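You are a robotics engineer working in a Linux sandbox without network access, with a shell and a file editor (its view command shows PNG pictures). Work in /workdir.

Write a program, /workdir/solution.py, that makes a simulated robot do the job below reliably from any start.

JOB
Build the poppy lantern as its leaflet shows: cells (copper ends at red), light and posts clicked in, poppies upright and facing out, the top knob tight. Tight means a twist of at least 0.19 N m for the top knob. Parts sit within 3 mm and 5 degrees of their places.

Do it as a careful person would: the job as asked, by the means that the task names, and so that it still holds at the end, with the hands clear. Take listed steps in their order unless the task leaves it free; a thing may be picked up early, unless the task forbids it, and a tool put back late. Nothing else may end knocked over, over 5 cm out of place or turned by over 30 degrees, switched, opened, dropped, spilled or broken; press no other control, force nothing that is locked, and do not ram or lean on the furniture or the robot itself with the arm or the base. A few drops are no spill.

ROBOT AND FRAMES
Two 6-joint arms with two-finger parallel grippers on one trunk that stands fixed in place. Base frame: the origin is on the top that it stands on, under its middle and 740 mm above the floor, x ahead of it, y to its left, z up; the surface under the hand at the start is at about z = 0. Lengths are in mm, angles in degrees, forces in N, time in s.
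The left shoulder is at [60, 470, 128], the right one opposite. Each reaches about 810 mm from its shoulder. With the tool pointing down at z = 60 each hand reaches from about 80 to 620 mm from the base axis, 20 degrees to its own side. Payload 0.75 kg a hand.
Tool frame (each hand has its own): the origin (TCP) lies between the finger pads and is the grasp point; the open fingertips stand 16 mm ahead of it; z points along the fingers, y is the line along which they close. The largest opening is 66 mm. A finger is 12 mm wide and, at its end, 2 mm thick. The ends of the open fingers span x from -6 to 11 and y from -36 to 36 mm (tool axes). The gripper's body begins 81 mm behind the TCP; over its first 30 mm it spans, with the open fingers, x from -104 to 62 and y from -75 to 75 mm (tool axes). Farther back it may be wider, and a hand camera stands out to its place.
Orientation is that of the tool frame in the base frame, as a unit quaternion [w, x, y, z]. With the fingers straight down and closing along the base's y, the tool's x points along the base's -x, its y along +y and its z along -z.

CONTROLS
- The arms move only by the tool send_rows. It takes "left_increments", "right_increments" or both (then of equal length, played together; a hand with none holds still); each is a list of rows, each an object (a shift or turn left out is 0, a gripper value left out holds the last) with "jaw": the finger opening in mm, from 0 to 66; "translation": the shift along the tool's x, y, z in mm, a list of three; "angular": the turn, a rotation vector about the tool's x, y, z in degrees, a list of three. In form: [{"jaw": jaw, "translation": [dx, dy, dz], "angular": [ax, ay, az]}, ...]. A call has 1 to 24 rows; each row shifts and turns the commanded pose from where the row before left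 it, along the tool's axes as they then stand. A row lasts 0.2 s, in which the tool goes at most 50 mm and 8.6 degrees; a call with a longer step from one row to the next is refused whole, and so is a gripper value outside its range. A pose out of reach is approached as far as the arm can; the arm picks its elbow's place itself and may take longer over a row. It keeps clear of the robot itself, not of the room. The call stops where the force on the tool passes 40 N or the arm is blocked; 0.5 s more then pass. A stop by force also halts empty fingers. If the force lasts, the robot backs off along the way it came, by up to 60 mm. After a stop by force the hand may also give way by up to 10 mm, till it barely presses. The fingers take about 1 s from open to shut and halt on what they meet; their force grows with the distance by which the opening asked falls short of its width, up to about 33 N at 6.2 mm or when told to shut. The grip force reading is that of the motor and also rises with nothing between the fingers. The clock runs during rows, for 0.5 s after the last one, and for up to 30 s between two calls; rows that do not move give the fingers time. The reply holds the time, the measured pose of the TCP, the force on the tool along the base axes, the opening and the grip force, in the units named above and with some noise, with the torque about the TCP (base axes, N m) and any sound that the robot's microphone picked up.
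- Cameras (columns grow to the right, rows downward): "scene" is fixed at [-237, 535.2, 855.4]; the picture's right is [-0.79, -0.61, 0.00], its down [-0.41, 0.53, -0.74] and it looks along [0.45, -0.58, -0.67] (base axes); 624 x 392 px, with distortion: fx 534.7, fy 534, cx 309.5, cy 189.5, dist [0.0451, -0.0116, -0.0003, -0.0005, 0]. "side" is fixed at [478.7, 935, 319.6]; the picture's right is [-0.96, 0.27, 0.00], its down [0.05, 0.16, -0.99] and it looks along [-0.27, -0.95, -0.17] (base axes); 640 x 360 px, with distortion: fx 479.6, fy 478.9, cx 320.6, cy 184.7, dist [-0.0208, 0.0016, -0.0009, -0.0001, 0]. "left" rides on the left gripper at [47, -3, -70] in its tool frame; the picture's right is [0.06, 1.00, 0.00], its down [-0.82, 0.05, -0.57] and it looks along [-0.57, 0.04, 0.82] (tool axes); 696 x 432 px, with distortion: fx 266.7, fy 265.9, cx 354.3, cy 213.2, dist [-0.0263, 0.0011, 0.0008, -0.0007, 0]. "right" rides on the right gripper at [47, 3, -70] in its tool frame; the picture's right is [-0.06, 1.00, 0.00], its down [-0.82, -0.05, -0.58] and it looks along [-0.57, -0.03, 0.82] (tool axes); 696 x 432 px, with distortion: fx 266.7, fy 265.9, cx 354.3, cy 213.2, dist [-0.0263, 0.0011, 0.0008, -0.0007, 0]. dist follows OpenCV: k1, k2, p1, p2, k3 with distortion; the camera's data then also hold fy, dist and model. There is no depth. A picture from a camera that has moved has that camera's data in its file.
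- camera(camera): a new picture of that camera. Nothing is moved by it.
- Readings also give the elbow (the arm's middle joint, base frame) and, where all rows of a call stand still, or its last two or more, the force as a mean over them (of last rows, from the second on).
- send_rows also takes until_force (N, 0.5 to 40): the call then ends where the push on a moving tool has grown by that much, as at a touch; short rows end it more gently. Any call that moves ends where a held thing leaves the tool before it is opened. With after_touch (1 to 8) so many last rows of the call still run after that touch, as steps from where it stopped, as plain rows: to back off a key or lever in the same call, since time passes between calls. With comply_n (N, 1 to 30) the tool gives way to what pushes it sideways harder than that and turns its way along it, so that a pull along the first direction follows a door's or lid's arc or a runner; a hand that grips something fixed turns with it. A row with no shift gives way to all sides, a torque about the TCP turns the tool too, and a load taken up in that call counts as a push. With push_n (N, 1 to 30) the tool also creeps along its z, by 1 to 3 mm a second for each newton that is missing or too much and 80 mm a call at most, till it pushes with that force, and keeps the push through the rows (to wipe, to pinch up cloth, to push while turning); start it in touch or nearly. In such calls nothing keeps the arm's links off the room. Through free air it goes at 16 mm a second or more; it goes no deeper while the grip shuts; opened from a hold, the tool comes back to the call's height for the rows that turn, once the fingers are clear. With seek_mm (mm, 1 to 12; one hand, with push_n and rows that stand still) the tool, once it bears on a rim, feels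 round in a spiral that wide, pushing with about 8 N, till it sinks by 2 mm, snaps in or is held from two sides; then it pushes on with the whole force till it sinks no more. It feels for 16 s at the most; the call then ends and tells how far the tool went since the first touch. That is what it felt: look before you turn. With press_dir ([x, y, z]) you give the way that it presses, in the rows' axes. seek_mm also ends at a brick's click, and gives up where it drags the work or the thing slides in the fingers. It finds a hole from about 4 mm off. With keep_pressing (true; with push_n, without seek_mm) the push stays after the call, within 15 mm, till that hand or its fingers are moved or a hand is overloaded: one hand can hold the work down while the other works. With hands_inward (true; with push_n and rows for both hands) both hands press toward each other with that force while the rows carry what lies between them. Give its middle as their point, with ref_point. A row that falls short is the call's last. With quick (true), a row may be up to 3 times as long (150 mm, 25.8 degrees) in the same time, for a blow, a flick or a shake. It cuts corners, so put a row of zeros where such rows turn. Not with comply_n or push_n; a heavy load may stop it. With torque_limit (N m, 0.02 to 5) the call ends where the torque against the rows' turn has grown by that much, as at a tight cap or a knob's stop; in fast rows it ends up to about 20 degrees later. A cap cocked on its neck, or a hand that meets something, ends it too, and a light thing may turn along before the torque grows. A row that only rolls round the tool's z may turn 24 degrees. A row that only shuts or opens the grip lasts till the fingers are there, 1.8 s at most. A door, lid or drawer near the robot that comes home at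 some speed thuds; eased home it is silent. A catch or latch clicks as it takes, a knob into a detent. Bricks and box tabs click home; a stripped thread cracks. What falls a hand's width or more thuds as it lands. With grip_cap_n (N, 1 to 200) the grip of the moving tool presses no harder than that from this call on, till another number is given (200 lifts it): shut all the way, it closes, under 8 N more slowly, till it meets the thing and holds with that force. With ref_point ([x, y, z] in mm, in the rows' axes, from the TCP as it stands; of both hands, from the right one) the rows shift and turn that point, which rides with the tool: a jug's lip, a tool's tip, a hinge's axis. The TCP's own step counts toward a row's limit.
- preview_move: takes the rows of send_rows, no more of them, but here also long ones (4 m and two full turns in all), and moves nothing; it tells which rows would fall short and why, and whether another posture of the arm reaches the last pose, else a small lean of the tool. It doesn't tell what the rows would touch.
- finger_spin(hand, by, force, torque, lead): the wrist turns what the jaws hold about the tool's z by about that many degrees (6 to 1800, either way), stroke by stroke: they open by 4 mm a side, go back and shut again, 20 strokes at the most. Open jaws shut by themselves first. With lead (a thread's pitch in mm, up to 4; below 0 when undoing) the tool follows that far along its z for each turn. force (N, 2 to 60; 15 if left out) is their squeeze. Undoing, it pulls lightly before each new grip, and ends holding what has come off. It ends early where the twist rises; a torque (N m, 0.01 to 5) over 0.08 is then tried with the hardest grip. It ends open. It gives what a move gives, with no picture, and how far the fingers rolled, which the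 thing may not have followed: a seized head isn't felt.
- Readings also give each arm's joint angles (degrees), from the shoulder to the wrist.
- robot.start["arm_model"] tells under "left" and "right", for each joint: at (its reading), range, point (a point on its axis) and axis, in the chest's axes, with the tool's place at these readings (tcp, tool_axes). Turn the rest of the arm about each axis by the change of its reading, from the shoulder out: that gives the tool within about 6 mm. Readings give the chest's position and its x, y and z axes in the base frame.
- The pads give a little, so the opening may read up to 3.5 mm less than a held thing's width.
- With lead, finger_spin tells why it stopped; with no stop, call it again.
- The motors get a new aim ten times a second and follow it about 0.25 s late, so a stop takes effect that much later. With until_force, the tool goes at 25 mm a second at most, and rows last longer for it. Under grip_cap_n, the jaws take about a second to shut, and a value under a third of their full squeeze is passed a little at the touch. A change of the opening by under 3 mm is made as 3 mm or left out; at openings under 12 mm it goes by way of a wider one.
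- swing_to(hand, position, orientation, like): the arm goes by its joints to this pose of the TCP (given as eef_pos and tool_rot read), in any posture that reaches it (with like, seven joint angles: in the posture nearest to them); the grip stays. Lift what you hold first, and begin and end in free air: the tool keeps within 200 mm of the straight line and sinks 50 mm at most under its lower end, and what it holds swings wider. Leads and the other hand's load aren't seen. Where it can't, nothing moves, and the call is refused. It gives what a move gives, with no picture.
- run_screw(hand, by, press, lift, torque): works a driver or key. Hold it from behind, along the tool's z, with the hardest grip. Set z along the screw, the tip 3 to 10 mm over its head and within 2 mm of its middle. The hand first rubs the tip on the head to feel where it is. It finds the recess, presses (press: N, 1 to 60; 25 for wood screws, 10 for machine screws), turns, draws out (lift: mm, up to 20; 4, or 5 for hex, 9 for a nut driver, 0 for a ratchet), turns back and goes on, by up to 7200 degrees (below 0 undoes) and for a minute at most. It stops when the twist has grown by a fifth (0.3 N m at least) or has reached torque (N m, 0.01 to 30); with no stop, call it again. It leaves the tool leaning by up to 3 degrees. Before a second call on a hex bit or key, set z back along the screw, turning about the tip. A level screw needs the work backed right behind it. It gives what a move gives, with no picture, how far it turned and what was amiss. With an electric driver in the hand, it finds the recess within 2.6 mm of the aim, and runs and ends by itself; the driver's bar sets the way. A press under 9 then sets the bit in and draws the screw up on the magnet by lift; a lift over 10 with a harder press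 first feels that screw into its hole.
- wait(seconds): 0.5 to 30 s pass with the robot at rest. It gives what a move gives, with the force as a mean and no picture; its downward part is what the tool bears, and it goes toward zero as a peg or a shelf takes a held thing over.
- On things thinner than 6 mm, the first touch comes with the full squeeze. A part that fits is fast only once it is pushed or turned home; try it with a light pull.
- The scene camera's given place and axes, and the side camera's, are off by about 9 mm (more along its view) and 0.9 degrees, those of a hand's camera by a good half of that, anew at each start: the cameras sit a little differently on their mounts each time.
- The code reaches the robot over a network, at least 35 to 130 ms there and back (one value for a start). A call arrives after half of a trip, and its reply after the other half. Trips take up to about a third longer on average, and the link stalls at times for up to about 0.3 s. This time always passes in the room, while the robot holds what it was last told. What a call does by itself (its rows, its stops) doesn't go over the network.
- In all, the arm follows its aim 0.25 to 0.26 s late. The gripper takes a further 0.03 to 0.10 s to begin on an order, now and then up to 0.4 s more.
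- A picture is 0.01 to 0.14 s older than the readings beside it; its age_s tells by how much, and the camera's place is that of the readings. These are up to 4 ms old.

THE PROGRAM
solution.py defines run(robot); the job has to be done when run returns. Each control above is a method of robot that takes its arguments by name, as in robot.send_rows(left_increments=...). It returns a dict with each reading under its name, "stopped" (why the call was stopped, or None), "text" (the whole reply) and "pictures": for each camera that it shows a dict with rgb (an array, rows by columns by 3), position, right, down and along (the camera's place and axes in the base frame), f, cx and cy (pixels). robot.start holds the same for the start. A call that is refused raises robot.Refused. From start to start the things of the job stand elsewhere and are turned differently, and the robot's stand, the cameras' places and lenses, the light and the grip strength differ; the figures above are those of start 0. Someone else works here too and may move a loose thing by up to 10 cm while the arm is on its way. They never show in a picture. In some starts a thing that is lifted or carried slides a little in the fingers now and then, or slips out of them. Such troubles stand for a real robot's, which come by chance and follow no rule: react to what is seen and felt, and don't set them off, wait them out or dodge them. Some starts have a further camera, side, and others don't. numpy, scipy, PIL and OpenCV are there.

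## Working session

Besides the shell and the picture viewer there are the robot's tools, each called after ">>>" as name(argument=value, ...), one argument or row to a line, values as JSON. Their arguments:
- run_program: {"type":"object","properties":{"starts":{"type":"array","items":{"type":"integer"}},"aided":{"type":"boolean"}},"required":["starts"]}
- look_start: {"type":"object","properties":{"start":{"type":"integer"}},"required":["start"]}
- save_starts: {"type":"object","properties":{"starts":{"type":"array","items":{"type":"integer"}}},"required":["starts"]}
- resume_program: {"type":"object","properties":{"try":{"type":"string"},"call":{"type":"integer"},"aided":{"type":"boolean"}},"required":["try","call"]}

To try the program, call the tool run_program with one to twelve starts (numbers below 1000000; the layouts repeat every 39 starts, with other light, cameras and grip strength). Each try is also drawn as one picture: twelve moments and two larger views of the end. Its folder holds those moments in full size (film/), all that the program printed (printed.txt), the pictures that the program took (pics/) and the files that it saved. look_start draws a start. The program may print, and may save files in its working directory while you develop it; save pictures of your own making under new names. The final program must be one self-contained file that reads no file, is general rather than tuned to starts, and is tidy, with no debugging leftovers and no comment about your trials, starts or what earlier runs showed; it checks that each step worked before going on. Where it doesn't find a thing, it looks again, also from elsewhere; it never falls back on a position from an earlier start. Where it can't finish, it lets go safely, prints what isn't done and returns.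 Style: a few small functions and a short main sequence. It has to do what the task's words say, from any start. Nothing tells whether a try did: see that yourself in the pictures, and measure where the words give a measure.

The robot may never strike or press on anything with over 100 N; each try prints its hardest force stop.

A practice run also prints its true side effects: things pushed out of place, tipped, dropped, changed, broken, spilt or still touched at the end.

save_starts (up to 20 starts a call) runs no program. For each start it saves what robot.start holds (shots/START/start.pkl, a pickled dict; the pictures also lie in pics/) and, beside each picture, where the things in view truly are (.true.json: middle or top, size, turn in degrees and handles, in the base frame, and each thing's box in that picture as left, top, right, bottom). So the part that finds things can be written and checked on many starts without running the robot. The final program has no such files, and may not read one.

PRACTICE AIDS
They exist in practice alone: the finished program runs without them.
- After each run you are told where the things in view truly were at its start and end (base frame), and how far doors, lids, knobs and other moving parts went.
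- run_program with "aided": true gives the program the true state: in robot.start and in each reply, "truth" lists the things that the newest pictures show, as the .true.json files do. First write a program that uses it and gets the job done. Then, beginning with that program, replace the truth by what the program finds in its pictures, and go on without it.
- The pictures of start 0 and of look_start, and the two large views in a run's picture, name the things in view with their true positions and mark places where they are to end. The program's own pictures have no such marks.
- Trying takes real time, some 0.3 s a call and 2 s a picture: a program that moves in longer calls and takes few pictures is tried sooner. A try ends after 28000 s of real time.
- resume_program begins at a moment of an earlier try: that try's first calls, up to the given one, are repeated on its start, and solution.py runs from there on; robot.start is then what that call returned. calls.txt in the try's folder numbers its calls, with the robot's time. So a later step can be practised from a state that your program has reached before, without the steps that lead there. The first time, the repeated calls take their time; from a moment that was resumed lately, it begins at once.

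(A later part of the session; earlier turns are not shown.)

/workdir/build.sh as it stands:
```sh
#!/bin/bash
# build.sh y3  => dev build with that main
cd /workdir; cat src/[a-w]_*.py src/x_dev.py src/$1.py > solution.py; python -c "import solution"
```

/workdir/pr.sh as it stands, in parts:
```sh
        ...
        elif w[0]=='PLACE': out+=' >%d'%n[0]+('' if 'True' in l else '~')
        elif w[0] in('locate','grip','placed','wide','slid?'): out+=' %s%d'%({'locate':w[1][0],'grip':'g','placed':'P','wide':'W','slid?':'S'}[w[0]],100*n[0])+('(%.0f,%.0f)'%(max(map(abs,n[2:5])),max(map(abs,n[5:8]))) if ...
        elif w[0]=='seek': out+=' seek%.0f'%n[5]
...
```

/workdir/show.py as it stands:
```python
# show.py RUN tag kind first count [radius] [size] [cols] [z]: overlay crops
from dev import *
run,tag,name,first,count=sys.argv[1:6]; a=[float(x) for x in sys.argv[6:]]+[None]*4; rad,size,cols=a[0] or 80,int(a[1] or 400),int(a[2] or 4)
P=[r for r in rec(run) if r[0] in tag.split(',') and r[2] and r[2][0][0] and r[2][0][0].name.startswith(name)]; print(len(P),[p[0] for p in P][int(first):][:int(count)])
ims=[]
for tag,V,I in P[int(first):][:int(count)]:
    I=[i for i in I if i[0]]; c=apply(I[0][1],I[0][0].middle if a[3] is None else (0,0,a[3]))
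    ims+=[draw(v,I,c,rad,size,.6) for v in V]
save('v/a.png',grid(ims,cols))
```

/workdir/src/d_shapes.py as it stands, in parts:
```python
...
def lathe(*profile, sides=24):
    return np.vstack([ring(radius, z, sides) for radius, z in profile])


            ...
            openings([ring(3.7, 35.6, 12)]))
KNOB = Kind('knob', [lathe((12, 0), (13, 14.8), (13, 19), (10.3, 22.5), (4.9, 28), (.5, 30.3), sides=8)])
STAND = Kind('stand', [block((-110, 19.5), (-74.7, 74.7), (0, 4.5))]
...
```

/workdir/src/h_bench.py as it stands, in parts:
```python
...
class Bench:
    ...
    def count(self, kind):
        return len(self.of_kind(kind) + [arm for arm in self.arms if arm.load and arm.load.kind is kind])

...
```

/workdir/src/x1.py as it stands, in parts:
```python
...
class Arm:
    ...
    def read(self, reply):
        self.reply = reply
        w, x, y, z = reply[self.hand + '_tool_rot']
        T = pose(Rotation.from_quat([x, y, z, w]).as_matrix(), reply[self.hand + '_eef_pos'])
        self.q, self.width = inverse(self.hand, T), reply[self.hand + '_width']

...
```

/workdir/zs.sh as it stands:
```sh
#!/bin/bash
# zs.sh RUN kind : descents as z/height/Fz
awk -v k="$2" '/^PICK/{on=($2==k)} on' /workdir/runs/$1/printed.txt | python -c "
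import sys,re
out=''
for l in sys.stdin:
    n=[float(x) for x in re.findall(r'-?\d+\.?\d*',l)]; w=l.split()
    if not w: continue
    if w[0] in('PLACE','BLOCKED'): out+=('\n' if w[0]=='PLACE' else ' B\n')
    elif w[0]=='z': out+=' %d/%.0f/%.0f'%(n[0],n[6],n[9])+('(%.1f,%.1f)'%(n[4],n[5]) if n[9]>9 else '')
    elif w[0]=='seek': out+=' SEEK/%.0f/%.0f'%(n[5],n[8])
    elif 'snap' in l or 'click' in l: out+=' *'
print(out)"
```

View /workdir/v/a.png

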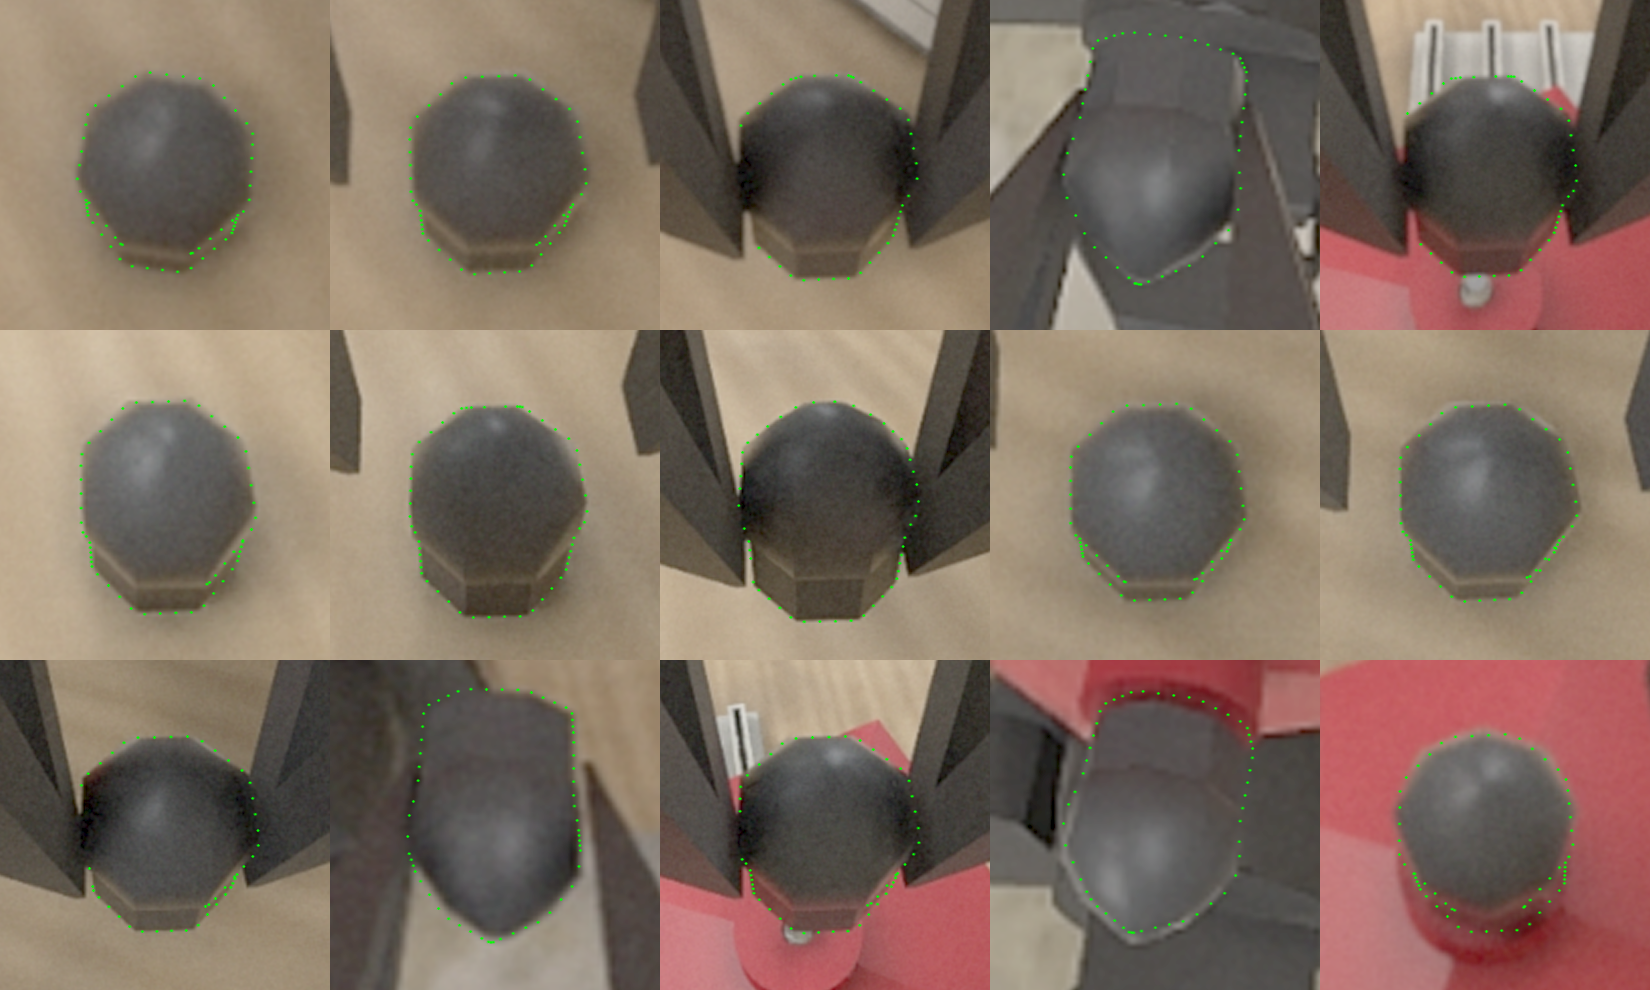

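```bash
cd /workdir && python - <<'P'
def sub(f,a,b,n=1):
    s=open(f).read(); assert s.count(a)>=1,(f,a); open(f,'w').write(s.replace(a,b) if n==0 else s.replace(a,b,n))
sub('src/d_shapes.py',"[lathe((12, 0), (13, 14.8), (13, 19), (10.3, 22.5), (4.9, 28), (.5, 30.3), sides=8)])","""[lathe((12.2, 0), (12.2, 12), sides=8),
                     lathe((12, 11), (13.3, 17.2), (12.8, 21), (7.8, 27), (.5, 31), sides=8)])""")
sub('pr.sh',"('locate','grip','placed','wide','slid?')","('locate','fine','placed','wide','slid?')")
sub('pr.sh',"'grip':'g'","'fine':'g'")
P
./build.sh y4
```

```text
(no output)
```

>>> run_program(
  starts=[1,2,4,5,6,7,9,10,12,13],
  aided=true,
)

```text
start 1: the program ran to its end; ended at 1098 s after 568 calls; force stops 0; side effects: lt roof is still touched; picture: runs/024_start1/film.png
truly, at the start (base frame, mm): lantern base middle [248.0, -205.0, 21.0], turned -88.0 degrees; poppy pane middle [157.0, -9.0, 52.0], turned -87.0 degrees; poppy pane middle [193.0, -7.0, 52.0], turned -87.0 degrees; poppy pane middle [234.0, -5.0, 52.0], turned -87.0 degrees; poppy pane middle [269.0, -3.0, 52.0], turned -87.0 degrees; top frame middle [396.0, -416.0, 24.0], turned -80.0 degrees; lantern roof middle [396.0, -213.0, 19.0], turned -97.0 degrees; lantern cell middle [40.0, -177.0, 7.0], turned 107.0 degrees; lantern cell middle [238.0, -348.0, 17.0], turned -87.0 degrees; light stick middle [137.0, -133.0, 10.0], turned 48.0 degrees; grooved post middle [285.0, -323.0, 65.0], turned -87.0 degrees; grooved post middle [286.0, -362.0, 65.0], turned -87.0 degrees; grooved post middle [288.0, -401.0, 65.0], turned -87.0 degrees; grooved post middle [290.0, -440.0, 65.0], turned -87.0 degrees; top knob middle [386.0, -14.0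, 15.0], turned -117.0 degrees; fan guard middle [390.0, 450.0, 5.0], turned -90.0 degrees
truly, at the end (base frame, mm): lantern base middle [247.0, -205.0, 21.0], turned -88.0 degrees; poppy pane middle [202.0, -206.0, 74.0], turned -88.0 degrees; poppy pane middle [246.0, -158.0, 74.0], turned -178.0 degrees; poppy pane middle [249.0, -250.0, 74.0], turned 2.0 degrees; poppy pane middle [294.0, -203.0, 74.0], turned 92.0 degrees; top frame middle [247.0, -204.0, 146.0], turned 2.0 degrees; lantern roof middle [248.0, -204.0, 197.0], turned -88.0 degrees; lantern cell middle [273.0, -204.0, 38.0], turned -88.0 degrees; lantern cell middle [221.0, -206.0, 37.0], turned -89.0 degrees; light stick middle [247.0, -205.0, 52.0], turned -89.0 degrees; grooved post middle [295.0, -249.0, 73.0], turned -89.0 degrees; grooved post middle [292.0, -157.0, 73.0], turned 1.0 degrees; grooved post middle [203.0, -252.0, 73.0], turned 2.0 degrees; grooved post middle [200.0, -160.0, 73.0], turned 2.0 degrees; top knob middle [386.0, -14.0, 15.0], turned -117.0 degrees; motor driver middle [276.0, 195.0, 22.0], turned -90.0 degrees

start 2: the program ran to its end; ended at 563 s after 234 calls; force stops 0; side effects: lt cell1 is still touched; picture: runs/024_start2/film.png
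truly, at the start (base frame, mm): lantern base middle [299.0, -68.0, 21.0], turned -94.0 degrees; poppy pane middle [195.0, 87.0, 52.0], turned -82.0 degrees; poppy pane middle [231.0, 92.0, 52.0], turned -82.0 degrees; poppy pane middle [271.0, 98.0, 52.0], turned -82.0 degrees; poppy pane middle [307.0, 103.0, 52.0], turned -82.0 degrees; top frame middle [442.0, -260.0, 24.0], turned -94.0 degrees; lantern roof middle [448.0, -99.0, 19.0], turned -89.0 degrees; lantern cell middle [184.0, -43.0, 7.0], turned 64.0 degrees; lantern cell middle [293.0, -247.0, 17.0], turned -87.0 degrees; light stick middle [330.0, -421.0, 10.0], turned 43.0 degrees; grooved post middle [339.0, -221.0, 65.0], turned -87.0 degrees; grooved post middle [341.0, -260.0, 65.0], turned -87.0 degrees; grooved post middle [344.0, -299.0, 65.0], turned -87.0 degrees; grooved post middle [346.0, -338.0, 65.0], turned -87.0 degrees; top knob middle [397.0, 76.0, 15.0], turned -146.0 degrees; panel rack middle [251.0, 95.0, 10.0], turned -82.0 degrees
truly, at the end (base frame, mm): lantern base middle [299.0, -68.0, 21.0], turned -94.0 degrees; poppy pane middle [195.0, 87.0, 52.0], turned -82.0 degrees; poppy pane middle [231.0, 92.0, 52.0], turned -82.0 degrees; poppy pane middle [271.0, 98.0, 52.0], turned -82.0 degrees; poppy pane middle [307.0, 103.0, 52.0], turned -82.0 degrees; top frame middle [442.0, -260.0, 24.0], turned -94.0 degrees; lantern roof middle [448.0, -99.0, 19.0], turned -89.0 degrees; lantern cell middle [233.0, -195.0, 284.0], turned -55.0 degrees; lantern cell middle [273.0, -67.0, 37.0], turned -94.0 degrees; light stick middle [330.0, -421.0, 10.0], turned 43.0 degrees; grooved post middle [337.0, -221.0, 65.0], turned -86.0 degrees; grooved post middle [340.0, -260.0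, 65.0], turned -86.0 degrees; grooved post middle [343.0, -299.0, 65.0], turned -86.0 degrees; grooved post middle [345.0, -338.0, 65.0], turned -86.0 degrees; top knob middle [397.0, 76.0, 15.0], turned -146.0 degrees; motor driver middle [326.0, 295.0, 22.0], turned -90.0 degrees

start 4: the program ran to its end; ended at 1175 s after 603 calls; force stops 0; side effects: lt roof is still touched; picture: runs/024_start4/film.png
truly, at the start (base frame, mm): lantern base middle [265.0, -119.0, 21.0], turned -78.0 degrees; poppy pane middle [163.0, 39.0, 52.0], turned -93.0 degrees; poppy pane middle [199.0, 37.0, 52.0], turned -93.0 degrees; poppy pane middle [240.0, 34.0, 52.0], turned -93.0 degrees; poppy pane middle [276.0, 32.0, 52.0], turned -93.0 degrees; top frame middle [443.0, -377.0, 24.0], turned 96.0 degrees; lantern roof middle [444.0, -135.0, 19.0], turned -83.0 degrees; lantern cell middle [126.0, -249.0, 7.0], turned -162.0 degrees; lantern cell middle [266.0, -235.0, 13.0], turned 65.0 degrees; light stick middle [415.0, -263.0, 10.0], turned 25.0 degrees; grooved post middle [328.0, -244.0, 65.0], turned -93.0 degrees; grooved post middle [326.0, -283.0, 65.0], turned -93.0 degrees; grooved post middle [324.0, -322.0, 65.0], turned -93.0 degrees; grooved post middle [322.0, -361.0, 65.0], turned -93.0 degrees; top knob middle [441.0, 27.0, 15.0], turned -46.0 degrees; spacer sleeve middle [410.0, 406.0, 26.0], turned 90.0 degrees
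truly, at the end (base frame, mm): lantern base middle [266.0, -118.0, 21.0], turned -78.0 degrees; poppy pane middle [221.0, -127.0, 74.0], turned -78.0 degrees; poppy pane middle [256.0, -73.0, 74.0], turned -168.0 degrees; poppy pane middle [311.0, -108.0, 74.0], turned 102.0 degrees; poppy pane middle [276.0, -162.0, 74.0], turned 12.0 degrees; top frame middle [266.0, -117.0, 146.0], turned 102.0 degrees; lantern roof middle [266.0, -116.0, 196.0], turned -78.0 degrees; lantern cell middle [240.0, -124.0, 37.0], turned -78.0 degrees; lantern cell middle [291.0, -113.0, 37.0], turned -77.0 degrees; light stick middle [266.0, -118.0, 52.0], turned -167.0 degrees; grooved post middle [301.0, -63.0, 73.0], turned -78.0 degrees; grooved post middle [230.0, -173.0, 73.0], turned -78.0 degrees; grooved post middle [320.0, -153.0, 73.0], turned -168.0 degrees; grooved post middle [211.0, -83.0, 73.0], turned -78.0 degrees; top knob middle [441.0, 27.0, 15.0], turned -46.0 degrees; panel rack middle [218.0, 33.0, 10.0], turned -93.0 degrees

start 5: the program ran to its end; ended at 1218 s after 552 calls; force stops 0; side effects: lt roof is still touched; picture: runs/024_start5/film.png
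truly, at the start (base frame, mm): lantern base middle [157.0, -31.0, 21.0], turned -113.0 degrees; poppy pane middle [166.0, 133.0, 52.0], turned -76.0 degrees; poppy pane middle [201.0, 142.0, 52.0], turned -76.0 degrees; poppy pane middle [241.0, 152.0, 52.0], turned -76.0 degrees; poppy pane middle [276.0, 161.0, 52.0], turned -76.0 degrees; top frame middle [438.0, -201.0, 24.0], turned -97.0 degrees; lantern roof middle [389.0, -21.0, 19.0], turned -105.0 degrees; lantern cell middle [182.0, -215.0, 7.0], turned -117.0 degrees; lantern cell middle [212.0, -151.0, 10.0], turned 151.0 degrees; light stick middle [404.0, -367.0, 10.0], turned -71.0 degrees; grooved post middle [340.0, -161.0, 65.0], turned -93.0 degrees; grooved post middle [338.0, -200.0, 65.0], turned -93.0 degrees; grooved post middle [336.0, -239.0, 65.0], turned -93.0 degrees; grooved post middle [334.0, -278.0, 65.0], turned -93.0 degrees; top knob middle [374.0, 126.0, 15.0], turned 167.0 degrees; panel rack middle [221.0, 147.0, 10.0], turned -76.0 degrees
truly, at the end (base frame, mm): lantern base middle [157.0, -31.0, 21.0], turned -114.0 degrees; poppy pane middle [115.0, -13.0, 74.0], turned -114.0 degrees; poppy pane middle [175.0, 12.0, 74.0], turned 156.0 degrees; poppy pane middle [199.0, -50.0, 74.0], turned 66.0 degrees; poppy pane middle [138.0, -73.0, 74.0], turned -24.0 degrees; top frame middle [156.0, -30.0, 146.0], turned -24.0 degrees; lantern roof middle [157.0, -28.0, 191.0], turned -114.0 degrees; lantern cell middle [180.0, -41.0, 38.0], turned -113.0 degrees; lantern cell middle [133.0, -20.0, 38.0], turned -114.0 degrees; light stick middle [157.0, -31.0, 52.0], turned -22.0 degrees; grooved post middle [96.0, -55.0, 73.0], turned -114.0 degrees; grooved post middle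 [133.0, 30.0, 73.0], turned -114.0 degrees; grooved post middle [180.0, -91.0, 73.0], turned -24.0 degrees; grooved post middle [217.0, -7.0, 73.0], turned -113.0 degrees; top knob middle [374.0, 126.0, 15.0], turned 167.0 degrees; panel rack middle [222.0, 151.0, 10.0], turned -75.0 degrees

start 6: the program ran to its end; ended at 439 s after 206 calls; force stops 0; side effects: lt light is still touched; picture: runs/024_start6/film.png
truly, at the start (base frame, mm): lantern base middle [165.0, -10.0, 21.0], turned 180.0 degrees; poppy pane middle [139.0, 127.0, 52.0], turned -90.0 degrees; poppy pane middle [175.0, 126.0, 52.0], turned -90.0 degrees; poppy pane middle [216.0, 126.0, 52.0], turned -90.0 degrees; poppy pane middle [252.0, 126.0, 52.0], turned -90.0 degrees; top frame middle [393.0, -248.0, 24.0], turned -93.0 degrees; lantern roof middle [354.0, -41.0, 19.0], turned -69.0 degrees; lantern cell middle [201.0, -186.0, 17.0], turned -99.0 degrees; lantern cell middle [244.0, -193.0, 17.0], turned -99.0 degrees; light stick middle [167.0, -136.0, 13.0], turned -142.0 degrees; grooved post middle [295.0, -177.0, 65.0], turned -99.0 degrees; grooved post middle [289.0, -216.0, 65.0], turned -99.0 degrees; grooved post middle [283.0, -254.0, 65.0], turned -99.0 degrees; grooved post middle [276.0, -293.0, 65.0], turned -99.0 degrees; top knob middle [303.0, 108.0, 15.0], turned 134.0 degrees; panel rack middle [196.0, 126.0, 10.0], turned -90.0 degrees
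truly, at the end (base frame, mm): lantern base middle [165.0, -10.0, 21.0], turned 180.0 degrees; poppy pane middle [139.0, 127.0, 52.0], turned -90.0 degrees; poppy pane middle [175.0, 126.0, 52.0], turned -90.0 degrees; poppy pane middle [216.0, 126.0, 52.0], turned -90.0 degrees; poppy pane middle [252.0, 126.0, 52.0], turned -90.0 degrees; top frame middle [393.0, -248.0, 24.0], turned -93.0 degrees; lantern roof middle [354.0, -41.0, 19.0], turned -69.0 degrees; lantern cell middle [165.0, -36.0, 37.0], turned 180.0 degrees; lantern cell middle [165.0, 16.0, 37.0], turned 180.0 degrees; light stick middle [153.0, -12.0, 92.0], turned -11.0 degrees; grooved post middle [294.0, -178.0, 65.0], turned -98.0 degrees; grooved post middle [288.0, -216.0, 65.0], turned -98.0 degrees; grooved post middle [282.0, -255.0, 65.0], turned -98.0 degrees; grooved post middle [276.0, -293.0, 65.0], turned -98.0 degrees; top knob middle [303.0, 108.0, 15.0], turned 134.0 degrees; panel rack middle [196.0, 126.0, 10.0], turned -90.0 degrees

start 7: the program did not end by itself; ended at 123 s after 66 calls; force stops 0; side effects: none; picture: runs/024_start7/film.png
truly, at the start (base frame, mm): lantern base middle [290.0, -79.0, 21.0], turned -102.0 degrees; poppy pane middle [206.0, 89.0, 52.0], turned -62.0 degrees; poppy pane middle [238.0, 106.0, 52.0], turned -62.0 degrees; poppy pane middle [274.0, 125.0, 52.0], turned -62.0 degrees; poppy pane middle [306.0, 142.0, 52.0], turned -62.0 degrees; top frame middle [413.0, -293.0, 24.0], turned 99.0 degrees; lantern roof middle [445.0, -115.0, 19.0], turned -90.0 degrees; lantern cell middle [140.0, -89.0, 7.0], turned 0.0 degrees; lantern cell middle [248.0, -211.0, 17.0], turned -93.0 degrees; light stick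 middle [260.0, -376.0, 10.0], turned 103.0 degrees; grooved post middle [298.0, -191.0, 65.0], turned -93.0 degrees; grooved post middle [295.0, -229.0, 65.0], turned -93.0 degrees; grooved post middle [293.0, -268.0, 65.0], turned -93.0 degrees; grooved post middle [291.0, -307.0, 65.0], turned -93.0 degrees; top knob middle [446.0, 0.0, 15.0], turned 113.0 degrees; panel rack middle [256.0, 115.0, 10.0], turned -62.0 degrees
truly, at the end (base frame, mm): lantern base middle [290.0, -79.0, 21.0], turned -102.0 degrees; poppy pane middle [206.0, 89.0, 52.0], turned -62.0 degrees; poppy pane middle [238.0, 106.0, 52.0], turned -62.0 degrees; poppy pane middle [274.0, 125.0, 52.0], turned -62.0 degrees; poppy pane middle [306.0, 142.0, 52.0], turned -62.0 degrees; top frame middle [413.0, -293.0, 24.0], turned 99.0 degrees; lantern roof middle [445.0, -115.0, 19.0], turned -90.0 degrees; lantern cell middle [140.0, -89.0, 7.0], turned 0.0 degrees; lantern cell middle [248.0, -211.0, 17.0], turned -93.0 degrees; light stick middle [260.0, -376.0, 10.0], turned 103.0 degrees; grooved post middle [298.0, -191.0, 65.0], turned -93.0 degrees; grooved post middle [295.0, -229.0, 65.0], turned -93.0 degrees; grooved post middle [293.0, -268.0, 65.0], turned -93.0 degrees; grooved post middle [291.0, -307.0, 65.0], turned -93.0 degrees; top knob middle [446.0, 0.0, 15.0], turned 113.0 degrees; panel rack middle [256.0, 115.0, 10.0], turned -62.0 degrees

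start 9: the program ran to its end; ended at 588 s after 235 calls; force stops 0; side effects: lt cell1 is still touched; picture: runs/024_start9/film.png
truly, at the start (base frame, mm): lantern base middle [234.0, -90.0, 21.0], turned -118.0 degrees; poppy pane middle [307.0, 78.0, 52.0], turned -62.0 degrees; poppy pane middle [339.0, 95.0, 52.0], turned -62.0 degrees; poppy pane middle [375.0, 114.0, 52.0], turned -62.0 degrees; poppy pane middle [407.0, 131.0, 52.0], turned -62.0 degrees; top frame middle [477.0, -361.0, 24.0], turned 162.0 degrees; lantern roof middle [445.0, -115.0, 19.0], turned -90.0 degrees; lantern cell middle [115.0, -216.0, 7.0], turned -20.0 degrees; lantern cell middle [292.0, -241.0, 17.0], turned -82.0 degrees; light stick middle [165.0, -293.0, 10.0], turned -157.0 degrees; grooved post middle [336.0, -211.0, 65.0], turned -82.0 degrees; grooved post middle [342.0, -250.0, 65.0], turned -82.0 degrees; grooved post middle [347.0, -289.0, 65.0], turned -82.0 degrees; grooved post middle [352.0, -327.0, 65.0], turned -82.0 degrees; top knob middle [482.0, -18.0, 15.0], turned -176.0 degrees; parts stand middle [300.0, -275.0, 10.0], turned -82.0 degrees
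truly, at the end (base frame, mm): lantern base middle [233.0, -95.0, 21.0], turned -120.0 degrees; poppy pane middle [307.0, 78.0, 52.0], turned -62.0 degrees; poppy pane middle [339.0, 95.0, 52.0], turned -62.0 degrees; poppy pane middle [375.0, 114.0, 52.0], turned -62.0 degrees; poppy pane middle [407.0, 131.0, 52.0], turned -62.0 degrees; top frame middle [477.0, -361.0, 24.0], turned 162.0 degrees; lantern roof middle [445.0, -115.0, 19.0], turned -90.0 degrees; lantern cell middle [365.0, -93.0, 250.0], turned 150.0 degrees; lantern cell middle [292.0, -241.0, 17.0], turned -82.0 degrees; light stick middle [165.0, -293.0, 10.0], turned -157.0 degrees; grooved post middle [336.0, -211.0, 65.0], turned -82.0 degrees; grooved post middle [342.0, -250.0, 65.0], turned -82.0 degrees; grooved post middle [347.0, -289.0, 65.0], turned -82.0 degrees; grooved post middle [352.0, -327.0, 65.0], turned -82.0 degrees; top knob middle [482.0, -18.0, 15.0], turned -176.0 degrees; yellow blade fuse middle [234.0, 295.0, 20.0], turned -90.0 degrees

start 10: the program ran to its end; ended at 432 s after 179 calls; force stops 0; side effects: none; picture: runs/024_start10/film.png
truly, at the start (base frame, mm): lantern base middle [237.0, -47.0, 21.0], turned 42.0 degrees; poppy pane middle [266.0, 160.0, 52.0], turned -114.0 degrees; poppy pane middle [299.0, 145.0, 52.0], turned -114.0 degrees; poppy pane middle [336.0, 129.0, 52.0], turned -114.0 degrees; poppy pane middle [369.0, 114.0, 52.0], turned -114.0 degrees; top frame middle [435.0, -261.0, 24.0], turned -101.0 degrees; lantern roof middle [414.0, -29.0, 19.0], turned -78.0 degrees; lantern cell middle [239.0, -190.0, 17.0], turned -90.0 degrees; lantern cell middle [282.0, -190.0, 17.0], turned -90.0 degrees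; light stick middle [184.0, -375.0, 10.0], turned -68.0 degrees; grooved post middle [330.0, -166.0, 65.0], turned -90.0 degrees; grooved post middle [330.0, -205.0, 65.0], turned -90.0 degrees; grooved post middle [330.0, -244.0, 65.0], turned -90.0 degrees; grooved post middle [330.0, -283.0, 65.0], turned -90.0 degrees; top knob middle [435.0, 106.0, 15.0], turned -47.0 degrees; panel rack middle [318.0, 137.0, 10.0], turned -114.0 degrees
truly, at the end (base frame, mm): lantern base middle [237.0, -47.0, 21.0], turned 42.0 degrees; poppy pane middle [266.0, 160.0, 52.0], turned -114.0 degrees; poppy pane middle [299.0, 145.0, 52.0], turned -114.0 degrees; poppy pane middle [336.0, 129.0, 52.0], turned -114.0 degrees; poppy pane middle [369.0, 114.0, 52.0], turned -114.0 degrees; top frame middle [435.0, -261.0, 24.0], turned -101.0 degrees; lantern roof middle [414.0, -29.0, 19.0], turned -78.0 degrees; lantern cell middle [219.0, -28.0, 37.0], turned 42.0 degrees; lantern cell middle [254.0, -66.0, 37.0], turned 41.0 degrees; light stick middle [184.0, -375.0, 10.0], turned -68.0 degrees; grooved post middle [327.0, -166.0, 65.0], turned -89.0 degrees; grooved post middle [327.0, -205.0, 65.0], turned -89.0 degrees; grooved post middle [328.0, -244.0, 65.0], turned -89.0 degrees; grooved post middle [328.0, -283.0, 65.0], turned -89.0 degrees; top knob middle [435.0, 106.0, 15.0], turned -47.0 degrees; motor driver middle [326.0, 385.0, 22.0], turned -90.0 degrees

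start 12: the program ran to its end; ended at 444 s after 212 calls; force stops 0; side effects: lt cell2 is still touched; picture: runs/024_start12/film.png
truly, at the start (base frame, mm): lantern base middle [251.0, -75.0, 21.0], turned -96.0 degrees; poppy pane middle [213.0, 114.0, 52.0], turned -89.0 degrees; poppy pane middle [249.0, 115.0, 52.0], turned -89.0 degrees; poppy pane middle [290.0, 115.0, 52.0], turned -89.0 degrees; poppy pane middle [326.0, 116.0, 52.0], turned -89.0 degrees; top frame middle [442.0, -266.0, 24.0], turned -88.0 degrees; lantern roof middle [436.0, -110.0, 19.0], turned -94.0 degrees; lantern cell middle [120.0, -248.0, 7.0], turned -141.0 degrees; lantern cell middle [275.0, -171.0, 7.0], turned 3.0 degrees; light stick middle [364.0, -393.0, 10.0], turned 1.0 degrees; grooved post middle [330.0, -216.0, 65.0], turned -90.0 degrees; grooved post middle [330.0, -255.0, 65.0], turned -90.0 degrees; grooved post middle [330.0, -294.0, 65.0], turned -90.0 degrees; grooved post middle [330.0, -333.0, 65.0], turned -90.0 degrees; top knob middle [378.0, 51.0, 15.0], turned -153.0 degrees; panel rack middle [270.0, 115.0, 10.0], turned -89.0 degrees
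truly, at the end (base frame, mm): lantern base middle [251.0, -77.0, 21.0], turned -96.0 degrees; poppy pane middle [213.0, 114.0, 52.0], turned -89.0 degrees; poppy pane middle [249.0, 115.0, 52.0], turned -89.0 degrees; poppy pane middle [290.0, 115.0, 52.0], turned -89.0 degrees; poppy pane middle [326.0, 116.0, 52.0], turned -89.0 degrees; top frame middle [442.0, -266.0, 24.0], turned -88.0 degrees; lantern roof middle [436.0, -110.0, 19.0], turned -94.0 degrees; lantern cell middle [225.0, -74.0, 37.0], turned -97.0 degrees; lantern cell middle [278.0, -81.0, 89.0], turned -97.0 degrees; light stick middle [364.0, -393.0, 10.0], turned 1.0 degrees; grooved post middle [330.0, -216.0, 65.0], turned -90.0 degrees; grooved post middle [330.0, -255.0, 65.0], turned -90.0 degrees; grooved post middle [330.0, -294.0, 65.0], turned -90.0 degrees; grooved post middle [330.0, -333.0, 65.0], turned -90.0 degrees; top knob middle [378.0, 51.0, 15.0], turned -153.0 degrees; panel rack middle [270.0, 115.0, 10.0], turned -89.0 degrees

start 13: the program ran to its end; ended at 1141 s after 476 calls; force stops 0; side effects: lt panel1 is still touched; picture: runs/024_start13/film.png
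truly, at the start (base frame, mm): lantern base middle [156.0, -38.0, 21.0], turned 52.0 degrees; poppy pane middle [215.0, 172.0, 52.0], turned -107.0 degrees; poppy pane middle [250.0, 161.0, 52.0], turned -107.0 degrees; poppy pane middle [289.0, 149.0, 52.0], turned -107.0 degrees; poppy pane middle [323.0, 139.0, 52.0], turned -107.0 degrees; top frame middle [431.0, -280.0, 24.0], turned -103.0 degrees; lantern roof middle [442.0, -72.0, 19.0], turned -101.0 degrees; lantern cell middle [193.0, -231.0, 10.0], turned 166.0 degrees; lantern cell middle [274.0, -222.0, 17.0], turned -91.0 degrees; light stick middle [311.0, -147.0, 10.0], turned -168.0 degrees; grooved post middle [322.0, -199.0, 65.0], turned -91.0 degrees; grooved post middle [322.0, -238.0, 65.0], turned -91.0 degrees; grooved post middle [321.0, -277.0, 65.0], turned -91.0 degrees; grooved post middle [321.0, -316.0, 65.0], turned -91.0 degrees; top knob middle [331.0, 43.0, 15.0], turned -52.0 degrees; panel rack middle [269.0, 155.0, 10.0], turned -107.0 degrees
truly, at the end (base frame, mm): lantern base middle [158.0, -33.0, 21.0], turned 54.0 degrees; poppy pane middle [183.0, 14.0, 202.0], turned 144.0 degrees; poppy pane middle [121.0, -6.0, 74.0], turned -126.0 degrees; poppy pane middle [287.0, 153.0, 52.0], turned -107.0 degrees; poppy pane middle [321.0, 142.0, 52.0], turned -107.0 degrees; top frame middle [431.0, -280.0, 24.0], turned -103.0 degrees; lantern roof middle [442.0, -72.0, 19.0], turned -101.0 degrees; lantern cell middle [179.0, -48.0, 38.0], turned 54.0 degrees; lantern cell middle [137.0, -17.0, 37.0], turned 54.0 degrees; light stick middle [158.0, -33.0, 52.0], turned -36.0 degrees; grooved post middle [94.0, -43.0, 73.0], turned -126.0 degrees; grooved post middle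 [148.0, 31.0, 73.0], turned -126.0 degrees; grooved post middle [169.0, -97.0, 73.0], turned -126.0 degrees; grooved post middle [222.0, -22.0, 73.0], turned -36.0 degrees; top knob middle [331.0, 43.0, 15.0], turned -52.0 degrees; parts stand middle [271.0, -259.0, 10.0], turned -92.0 degrees
```

```bash
cd /workdir; ./pr.sh 024_start2 024_start6 024_start9 024_start10 024_start12 | cut -c1-420; tail -5 runs/024_start7/printed.txt | cut -c1-200; tail -3 runs/024_start7/calls.txt | cut -c1-200
```

```text
== 024_start2
65 cell R21 c72 f68 c70 g70 >0 b69 g70 * @-4 P66
100 cell R0 c70 f75 c71 g76 >0 b70 g72 <BLOCKED> b68 S63(10,9) g73(11,8) seek8 seek8 <BLOCKED> b69 g75(1,5) seek10 seek10 <BLOCKED> b68 g76 seek10 seek10 <BLOCKED> <Setback: the cell does not go in.> b72 s72 r68 <Setback: no grasp takes the cell on.> b72 s75 r68 <Setback: no grasp takes the cell on.> <Traceback (most recent call last):> <<run_path>.Trouble: a cell could not be fitted>
== 024_start6
67 cell R11 c74 f52 c69 g67 >1 b73 g70 * @-3 P70
99 cell R22 c70 f52 c69 g68 >0 b73 g67 * @-4 P68
130 light R29 l68 l69 S39(10,10) g42(2,4) >59 b68 S40(7,11) g35(3,2) b69 S43(12,11) g42(12,11) b70 S40(13,11) g36(2,5) b68 S41(14,12) g44(14,12) <Setback: the light stick does not go in.> b73 s78 r65 >59 b71 S41(13,12) g28(3,47) b71 S36(12,11) g34(3,6) b70 S41(7,11) g38(7,11) b70 S40(13,11) g35(3,3) <Setback: the light stick does not go in.> b74 s72 r68 >60 b71 S42(12,9) g43(12,9) b71 S44(10,12) g46(10,12) b72 S44(12
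== 024_start9
67 cell R0 c73 f75 c70 g71 >0 b69 g68 <BLOCKED> b69 S34(6,10) g34(6,10) b69 S36(3,13) g40(3,14) b70 S38(9,0) g43(9,0) <Setback: the cell does not go in.> b69 s67 r60 W60 >0 b71 S52(10,11) g55(10,11) seek4 seek4 <BLOCKED> b72 g64 seek7 seek8 <BLOCKED> b74 S60(3,8) g61(2,8) seek10 seek10 <BLOCKED> b71 g64 seek8 seek8 <BLOCKED> <Setback: the cell does not go in.> b70 s72 r61 W62 <Setback: no grasp takes the cell on.> <T
== 024_start10
66 cell R10 c74 f75 c72 g68 >0 b71 g61 * @-1 P61
100 cell R22 c71 f52 c69 g70 >11 b71 g71 * @0 P61
131 light R32 l68 <CALL 137 send_rows None row 4 (row 4: the arm would meet the robot's body; short by 4.0 mm and 0.0 degrees)> <CALL 138 send_rows None row 3 (row 3: the arm would meet the robot's body; short by 3.0 mm and 1.0 degrees)> <CALL 139 send_rows None row 1 (row 1: the arm would meet the robot's body; short by 3.0 mm and 2.0 degrees)> l69 <CALL 151 send_rows None row 3 (row 3: the arm would meet the robot'
173 light R50 <Setback: the right arm has no free way.> <Traceback (most recent call last):> <<run_path>.Trouble: the right arm has no free way> <Traceback (most recent call last):> <<run_path>.Trouble: the right arm has no free way>
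== 024_start12
65 cell R0 c71 f75 c70 g66 >1 b70 g65 * @-1 P66
100 cell R1 c70 f75 c68 g63 >0 b65 g67 <BLOCKED> b66 S39(7,9) g42 b68 S41(10,5) g42(10,5) b66 S44(10,5) g43 <Setback: the cell does not go in.> b71 s68 r70 >1 b68 S39(4,2) g39 b69 S39(3,2) g37 b69 S41(9,5) g43(9,5) b69 S39(4,11) g37 <Setback: the cell does not go in.> b73 s70 r63 >1 b67 S41(4,10) g40 b68 S39(9,10) g38 b68 S39(4,9) g38 b67 S42(10,10) g44 <Setback: the cell does not go in.> <Traceback (most recent call
64 121.6 s camera
65 123.3 s send_rows
66 123.4 s camera
```

```bash
cd /workdir && ./pr.sh 024_start1 024_start4 024_start5 024_start13 | cut -c1-330
```

```text
== 024_start1
65 cell R21 c73 f72 c72 g74 >0 b69 g68 * @0 P64
96 cell R1 c74 f75 c73 g73 >0 b65 g71 * @-1 P67
129 light R2~ l71 l73 g73 >1~ @-2 P50(4,3)
148 light R46 l64(5,21) l72 g75(1,5) >44 b68 g63(0,52) * @-2 P65
182 post R0 s71 p68 p70 g67 >1 b68 g73 * seek-1 @-1 P73
210 post R0 s74 p64 p68 g66 >0 b69 g72 * seek-0 @-1 P71
238 post R0 s71 p71 p71 <TRUTH moved parts stand [242. -383. 10.] -> [234. -385. 10.] tilt 0 call 249> g66 >0 b73 g71 * @-3 P73
273 post R0 s75(3,0) p68 p69 g65 >0 b73 g70 * seek-0 @-0 P73
301 pane R3 r70 p76 p74 g71 >0 b71 g74 @-2 P72
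346 pane R3 r66 p76 p74 g70 >0 b69 g70 @-3 P77(3,0)
394 pane R2 r70 p65(5,1) p67 g73 >0 b66 g72 @-2 P77
438 pane R2 r70 p71(3,1) p68 g73(5,2) >1 b65 g71(3,2) @1 P76
482 top R0 t70 t69 g71 >0 b64 g67 @-1 P67
513 roof R0 r75 r76 g75 >0 b0 W0 <Setback: the base is not where it was.> b73 s75 r73 >0 b0 W0 <Setback: the base is not where it was.> b70 s75 r72 >0 b0 W0 <Setback: the base is not where it was.> <Traceback (most recent call last):> <<run_path>.Trouble: a roof could not be fitted>
== 024_start4
66 cell R0 c25(4,1) W27(8,5) <Setback: the cell is not where it was.> <TRUTH moved lantern cell [74. -254. 7.] -> [39. -255. 7.] tilt 101 call 75> b73 s72 r65
87 cell R0 c74 f75 c73 g71 >0 b68 g69 * @-0 P64
122 cell R18 c75 f71 c72 g71 >14 b61 W61 g73 * @-3 P69
160 light R17 l74 l74 g69 >75 b66 g67 * @-3 P70
201 post R0 s72 p68 p70 g70 >0 b68 g74 * @-3 P72
240 post R0 s74 p69 p69 g72 >0 b72 g71 * seek-1 @-1 P72
270 post R0 s76 p68 p69 g71 >0 b69 g74 * seek-1 @-1 P73
299 post R0 s78 p73 p72 <TRUTH moved parts stand [280. -300. 10.] -> [273. -305. 10.] tilt 0 call 310> g72 >1 b73 g72 * seek1 @1 P72
329 pane R2 r61(3,0) W60 p71 p68 g74 >0 b72 g73 @1 P74
374 pane R2 r65(3,1) p77 p72 g71 >0 b70 g71 @0 P73(4,0)
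420 pane R2 r70 p72(3,0) p70 g74 >1 b70 g74 @1 P77
465 pane R2 r71 p72(4,0) p70 g72 >0 b66 g71 @0 P77
514 top R0 t69 t65 g69 >0 b71 g67 @-4 P68
547 roof R0 r77 r76 g77 >0 b0 W0 <Setback: the base is not where it was.> b72 s78 r76 >0 b0 W0 <Setback: the base is not where it was.> b65 s75 r77 >0 b0 W0 <Setback: the base is not where it was.> <Traceback (most recent call last):> <<run_path>.Trouble: a roof could not be fitted>
== 024_start5
66 cell R1 c73 f75 c71 g73 >0 b71 g70 * @-1 P70(1,4)
101 cell R8 c73 f75 c72 g73 >0 b73 g73 * @-3 P70
129 light R46 l75 l70 g73(1,46) >45 b76 g71(2,50) seek1 * seek-4 @-4 P69
163 post R0 s68 p74 p73 g72 >0 b71 g74 * @-5 P73
196 post R0 s73 p70 p69 g70 >1 b71 g68 * seek-1 @-1 P65
226 post R0 s77 p72 p73 g72 >1 b72 g75 * seek-0 @-0 P73
255 post R0 s78 p72 p73 g71 >1 b71 g75 * seek-1 @-1 P72
286 pane L3 r66 p69 p71 g66 >1 b73 g65 @0 P77(3,0)
330 pane L2 r69 p68 p69 g67 >0 b73 g71 @-1 P71
374 pane L16 r69 p68(4,1) p64 g76 >14 b70 g71 @0 P78
420 pane L29 r72 p64(3,1) p65 g71 >28 b70 g65 @-2 P77
467 top R0 t71 t69 g65 >0 b68 g68 @1 P71
500 roof R0 r76 r75 g75 >0 b0 W0 <Setback: the base is not where it was.> b74 s71 r71 >0 b0 W0 <Setback: the base is not where it was.> b70 s78 r76 >0 b0 W0 <Setback: the base is not where it was.> <Traceback (most recent call last):> <<run_path>.Trouble: a roof could not be fitted>
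== 024_start13
69 cell R8 c75 f50 c71 g73(3,0) >0 b72 g69 * @0 P70
102 cell R21 c72 f68 c71 g71 >0 b74 g70 * @-1 P65
135 light R47 l69 l68 g68 >44 b73 g66 * seek-3 @-3 P68
170 post R0 s72 p70 p67 g67 >0 b72 g66 * @-3 P68
203 post R0 s71 p66 p68 g71 >0 b70 g69 * seek-1 @-1 P65
233 post R0 s78 p66 p68 g72 >0 b70 g69 * seek-1 @-1 P66
263 post R0 s77 p68 p70 g71 >0 b71 g68 * seek-1 @-1 P68
289 pane L2 r63 p71(4,1) p61 S69(7,1) g69(7,1) >1 b72 g72(4,2) @-2 P74
331 pane L2 r55(4,1) W64(4,2) p71 p68 g63(6,0) >1 b71 S59 g60 <BLOCKED> <TRUTH moved grooved post [220. -30. 73.] -> [222. -22. 73.] tilt 0 call 379> b62(5,3) W68(6,2) S52(6,2) g54(6,3) <BLOCKED> b68 S49(9,1) g47(9,2) b67 S51(7,1) g51(8,1) <BLOCKED> <Setback: the pane does not go in.> b70 s78 r62 >3 b67 S34(15,10) g34(15,10) b66
```

```bash
cd /workdir && ls -la runs/024_start7 | head -12; wc runs/024_start7/printed.txt; tail -8 runs/024_start7/printed.txt | cut -c1-200; for s in 2 9 12; do ./zs.sh 024_start$s cell | cut -c1-300 | head -4; done; awk '/^PICK cell/{c++} c==1' runs/024_start9/printed.txt | head -32 | cut -c1-150
```

```text
total 1632
drwxr-xr-x  4 agent agent    4096 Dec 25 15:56 .
drwxr-xr-x 53 agent agent    4096 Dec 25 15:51 ..
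-rw-r--r--  1 agent agent    1241 Jan  1  1970 calls.txt
drwxr-xr-x  2 agent agent    4096 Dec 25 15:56 film
-rw-r--r--  1 agent agent 1569297 Jan  1  1970 film.png
drwxr-xr-x  2 agent agent    4096 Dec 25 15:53 pics
-rw-r--r--  1 agent agent       0 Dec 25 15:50 printed.txt
-rw-r--r--  1 agent agent   77755 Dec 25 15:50 solution.py
0 0 0 runs/024_start7/printed.txt

 11/12/4 8/9/6 5/8/9 2/3/4 0/2/7 -3/2/10(-0.7,-0.5) -6/1/17(-0.4,-0.4) * -9/-3/14(-0.3,0.3)
 11/12/4 8/9/6 5/8/9 2/5/9 0/4/12(-0.0,-0.4) -3/3/13(-0.0,-0.0) -6/2/17(-0.1,0.2) -9/1/18(0.1,0.8) -12/-1/18(0.4,1.8) -15/-2/19(0.1,1.9) -18/-5/20(0.3,2.5) B
 11/13/4 8/12/8 5/10/10(0.5,0.7) 2/8/10(0.9,0.3) 0/8/16(1.0,0.3) SEEK/8/12 SEEK/8/11 B

 11/12/5 8/9/5 5/8/8 2/6/10(0.4,0.9) 0/2/8 -3/2/13(0.5,0.5) -6/1/20(0.5,0.6) -9/0/20(1.0,1.1) -12/-2/21(1.6,1.9) -15/-6/21(1.4,2.3) B

 11/11/4 8/9/4 5/6/5 2/5/8 0/4/15(0.3,1.1) -3/4/20(0.3,1.1) -6/4/23(0.3,1.1) -9/4/28(0.3,1.1) SEEK/4/13 SEEK/4/13 B

 11/12/4 8/9/5 5/7/5 2/6/9 0/4/12(0.2,1.0) * -3/1/9
 11/11/4 8/9/7 5/8/9(0.3,0.0) 2/5/10(0.4,-0.2) 0/3/11(0.3,-0.3) -3/2/13(0.6,-0.2) -6/2/21(0.6,-0.2) -9/2/23(0.6,-0.2) -12/1/23(0.4,0.6) -15/-1/25(0.6,1.2) -18/-5/28(0.1,2.6) B

PICK cell right lean 0.23 True call 67
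 locate cell 0.73 83.86 [-0.49 -0.4 -0.81 0.01 -0.61 -0.41]
 facing 0.75
 settle [-0.52 -1.4 -0.15] [-0. -0.12 0.18 0.09 0.12 -0.12]
 settle [-0.06 0.03 0.33] [0.11 -0.23 0.19 -0.17 -0.25 0.29]
 locate cell 0.7 172.4 [0.14 -0.11 -0.77 -0. -0.53 -0.07]
 down [-0.1 0.35 -0.33] [-0.85 0.55 -0.54] F [0.8 0.4 5.9] w 25.2 0.1
 shut [-0.24 0.15 -0.46] [-0.58 0.4 -0.93] F [2. 2.8 7.1] w 12.6 32.7
 up [-0.16 0.06 -0.1 ] [-0.96 -1.86 -0.64] F [0. -0.8 -9.6] w 12.6 33.2
 grip 0.71 65.57 [0.21 -0.1 -1. -0. -0.05 -0.02]
 fine 0.71 65.58 [0.22 -0.21 -0.99 -0.02 -0.06 -0.01]
PLACE lean 0.42 True call 79
 locate base 0.69 597.75 [0.3 0.11 -0.02 -0.15 0.19 -0.03]
 anchor left 0.68 384.7 [0.12 0.18 -0.29 -0.18 -0.16 0.05]
 anchor right 0.7 212.92 [-0.16 -0.18 0.14 0.13 0.11 -0.07]
 grip 0.67 116.5 [0.46 -0.06 -0.15 -0.09 1.08 0.2 ]
 fine 0.68 116.54 [0.44 -0.29 -0.1 -0.1 1.09 0.06]
 settle [0.3 -0.65 -0.21] [-0.09 0.01 0.03 0.02 0.06 -0.2 ]
 settle [0.09 0.31 1.28] [-0.02 -0.09 -0.13 0.07 0.16 0. ]
 settle [-0.56 0.31 0.32] [0.18 -0.06 0.03 -0.19 -0.03 0.31]
 settle [0.8 -0.56 -1. ] [-0.09 0.16 -0.04 -0.08 0.03 0.08]
 settle [-0.9 -0.36 -0.01] [0.08 -0.06 0.1 0.03 0.06 -0.2 ]
 settle [-0.26 0.02 -0.19] [0.08 -0.07 0.15 -0.09 -0.19 -0.09]
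 z 11.5 [0.01 0.04 -0.19] [0.58 0.31 11.7 ] F [1.6 2.4 5.2] w 12.6 32.6
 z 8.5 [0.02 0.04 -0.18] [0.34 0.52 9.1 ] F [1.3 2.8 4.7] w 12.6 33.0
 z 5.5 [0.18 0.01 -0.22] [0.21 0.92 7.81] F [0.5 0.5 8.2] w 12.6 32.5
 z 2.5 [0.25 -0.08 -0.15] [0.39 0.94 6.33] F [0.8 1.2 9.9] w 13.0 33.7
 z -0.5 [0.18 0.03 -0.03] [0.56 0.63 2.42] F [0.2 0.7 8. ] w 13.0 32.4
 z -3.5 [0.18 0.03 -0.03] [0.46 0.53 1.82] F [0.7 -1.9 13.3] w 13.0 32.7
 z -6.5 [0.34 -0. -0.02] [0.54 0.63 1.33] F [-1.1 -2.9 19.5] w 13.0 32.7
 z -9.5 [0.57 -0.13 -0.16] [1. 1.05 0.16] F [0.3 -2.8 19.5] w 13.0 33.3
 z -12.5 [0.54 -0.28 -0.15] [1.56 1.89 -1.82] F [-0.4 -1.6 21.4] w 12.6 32.7
```

```bash
cd /workdir && python show.py 024_start9 grip,blocked cell 0 4 45 380 4
```

```text
14 ['grip', 'grip', 'blocked', 'grip']
```

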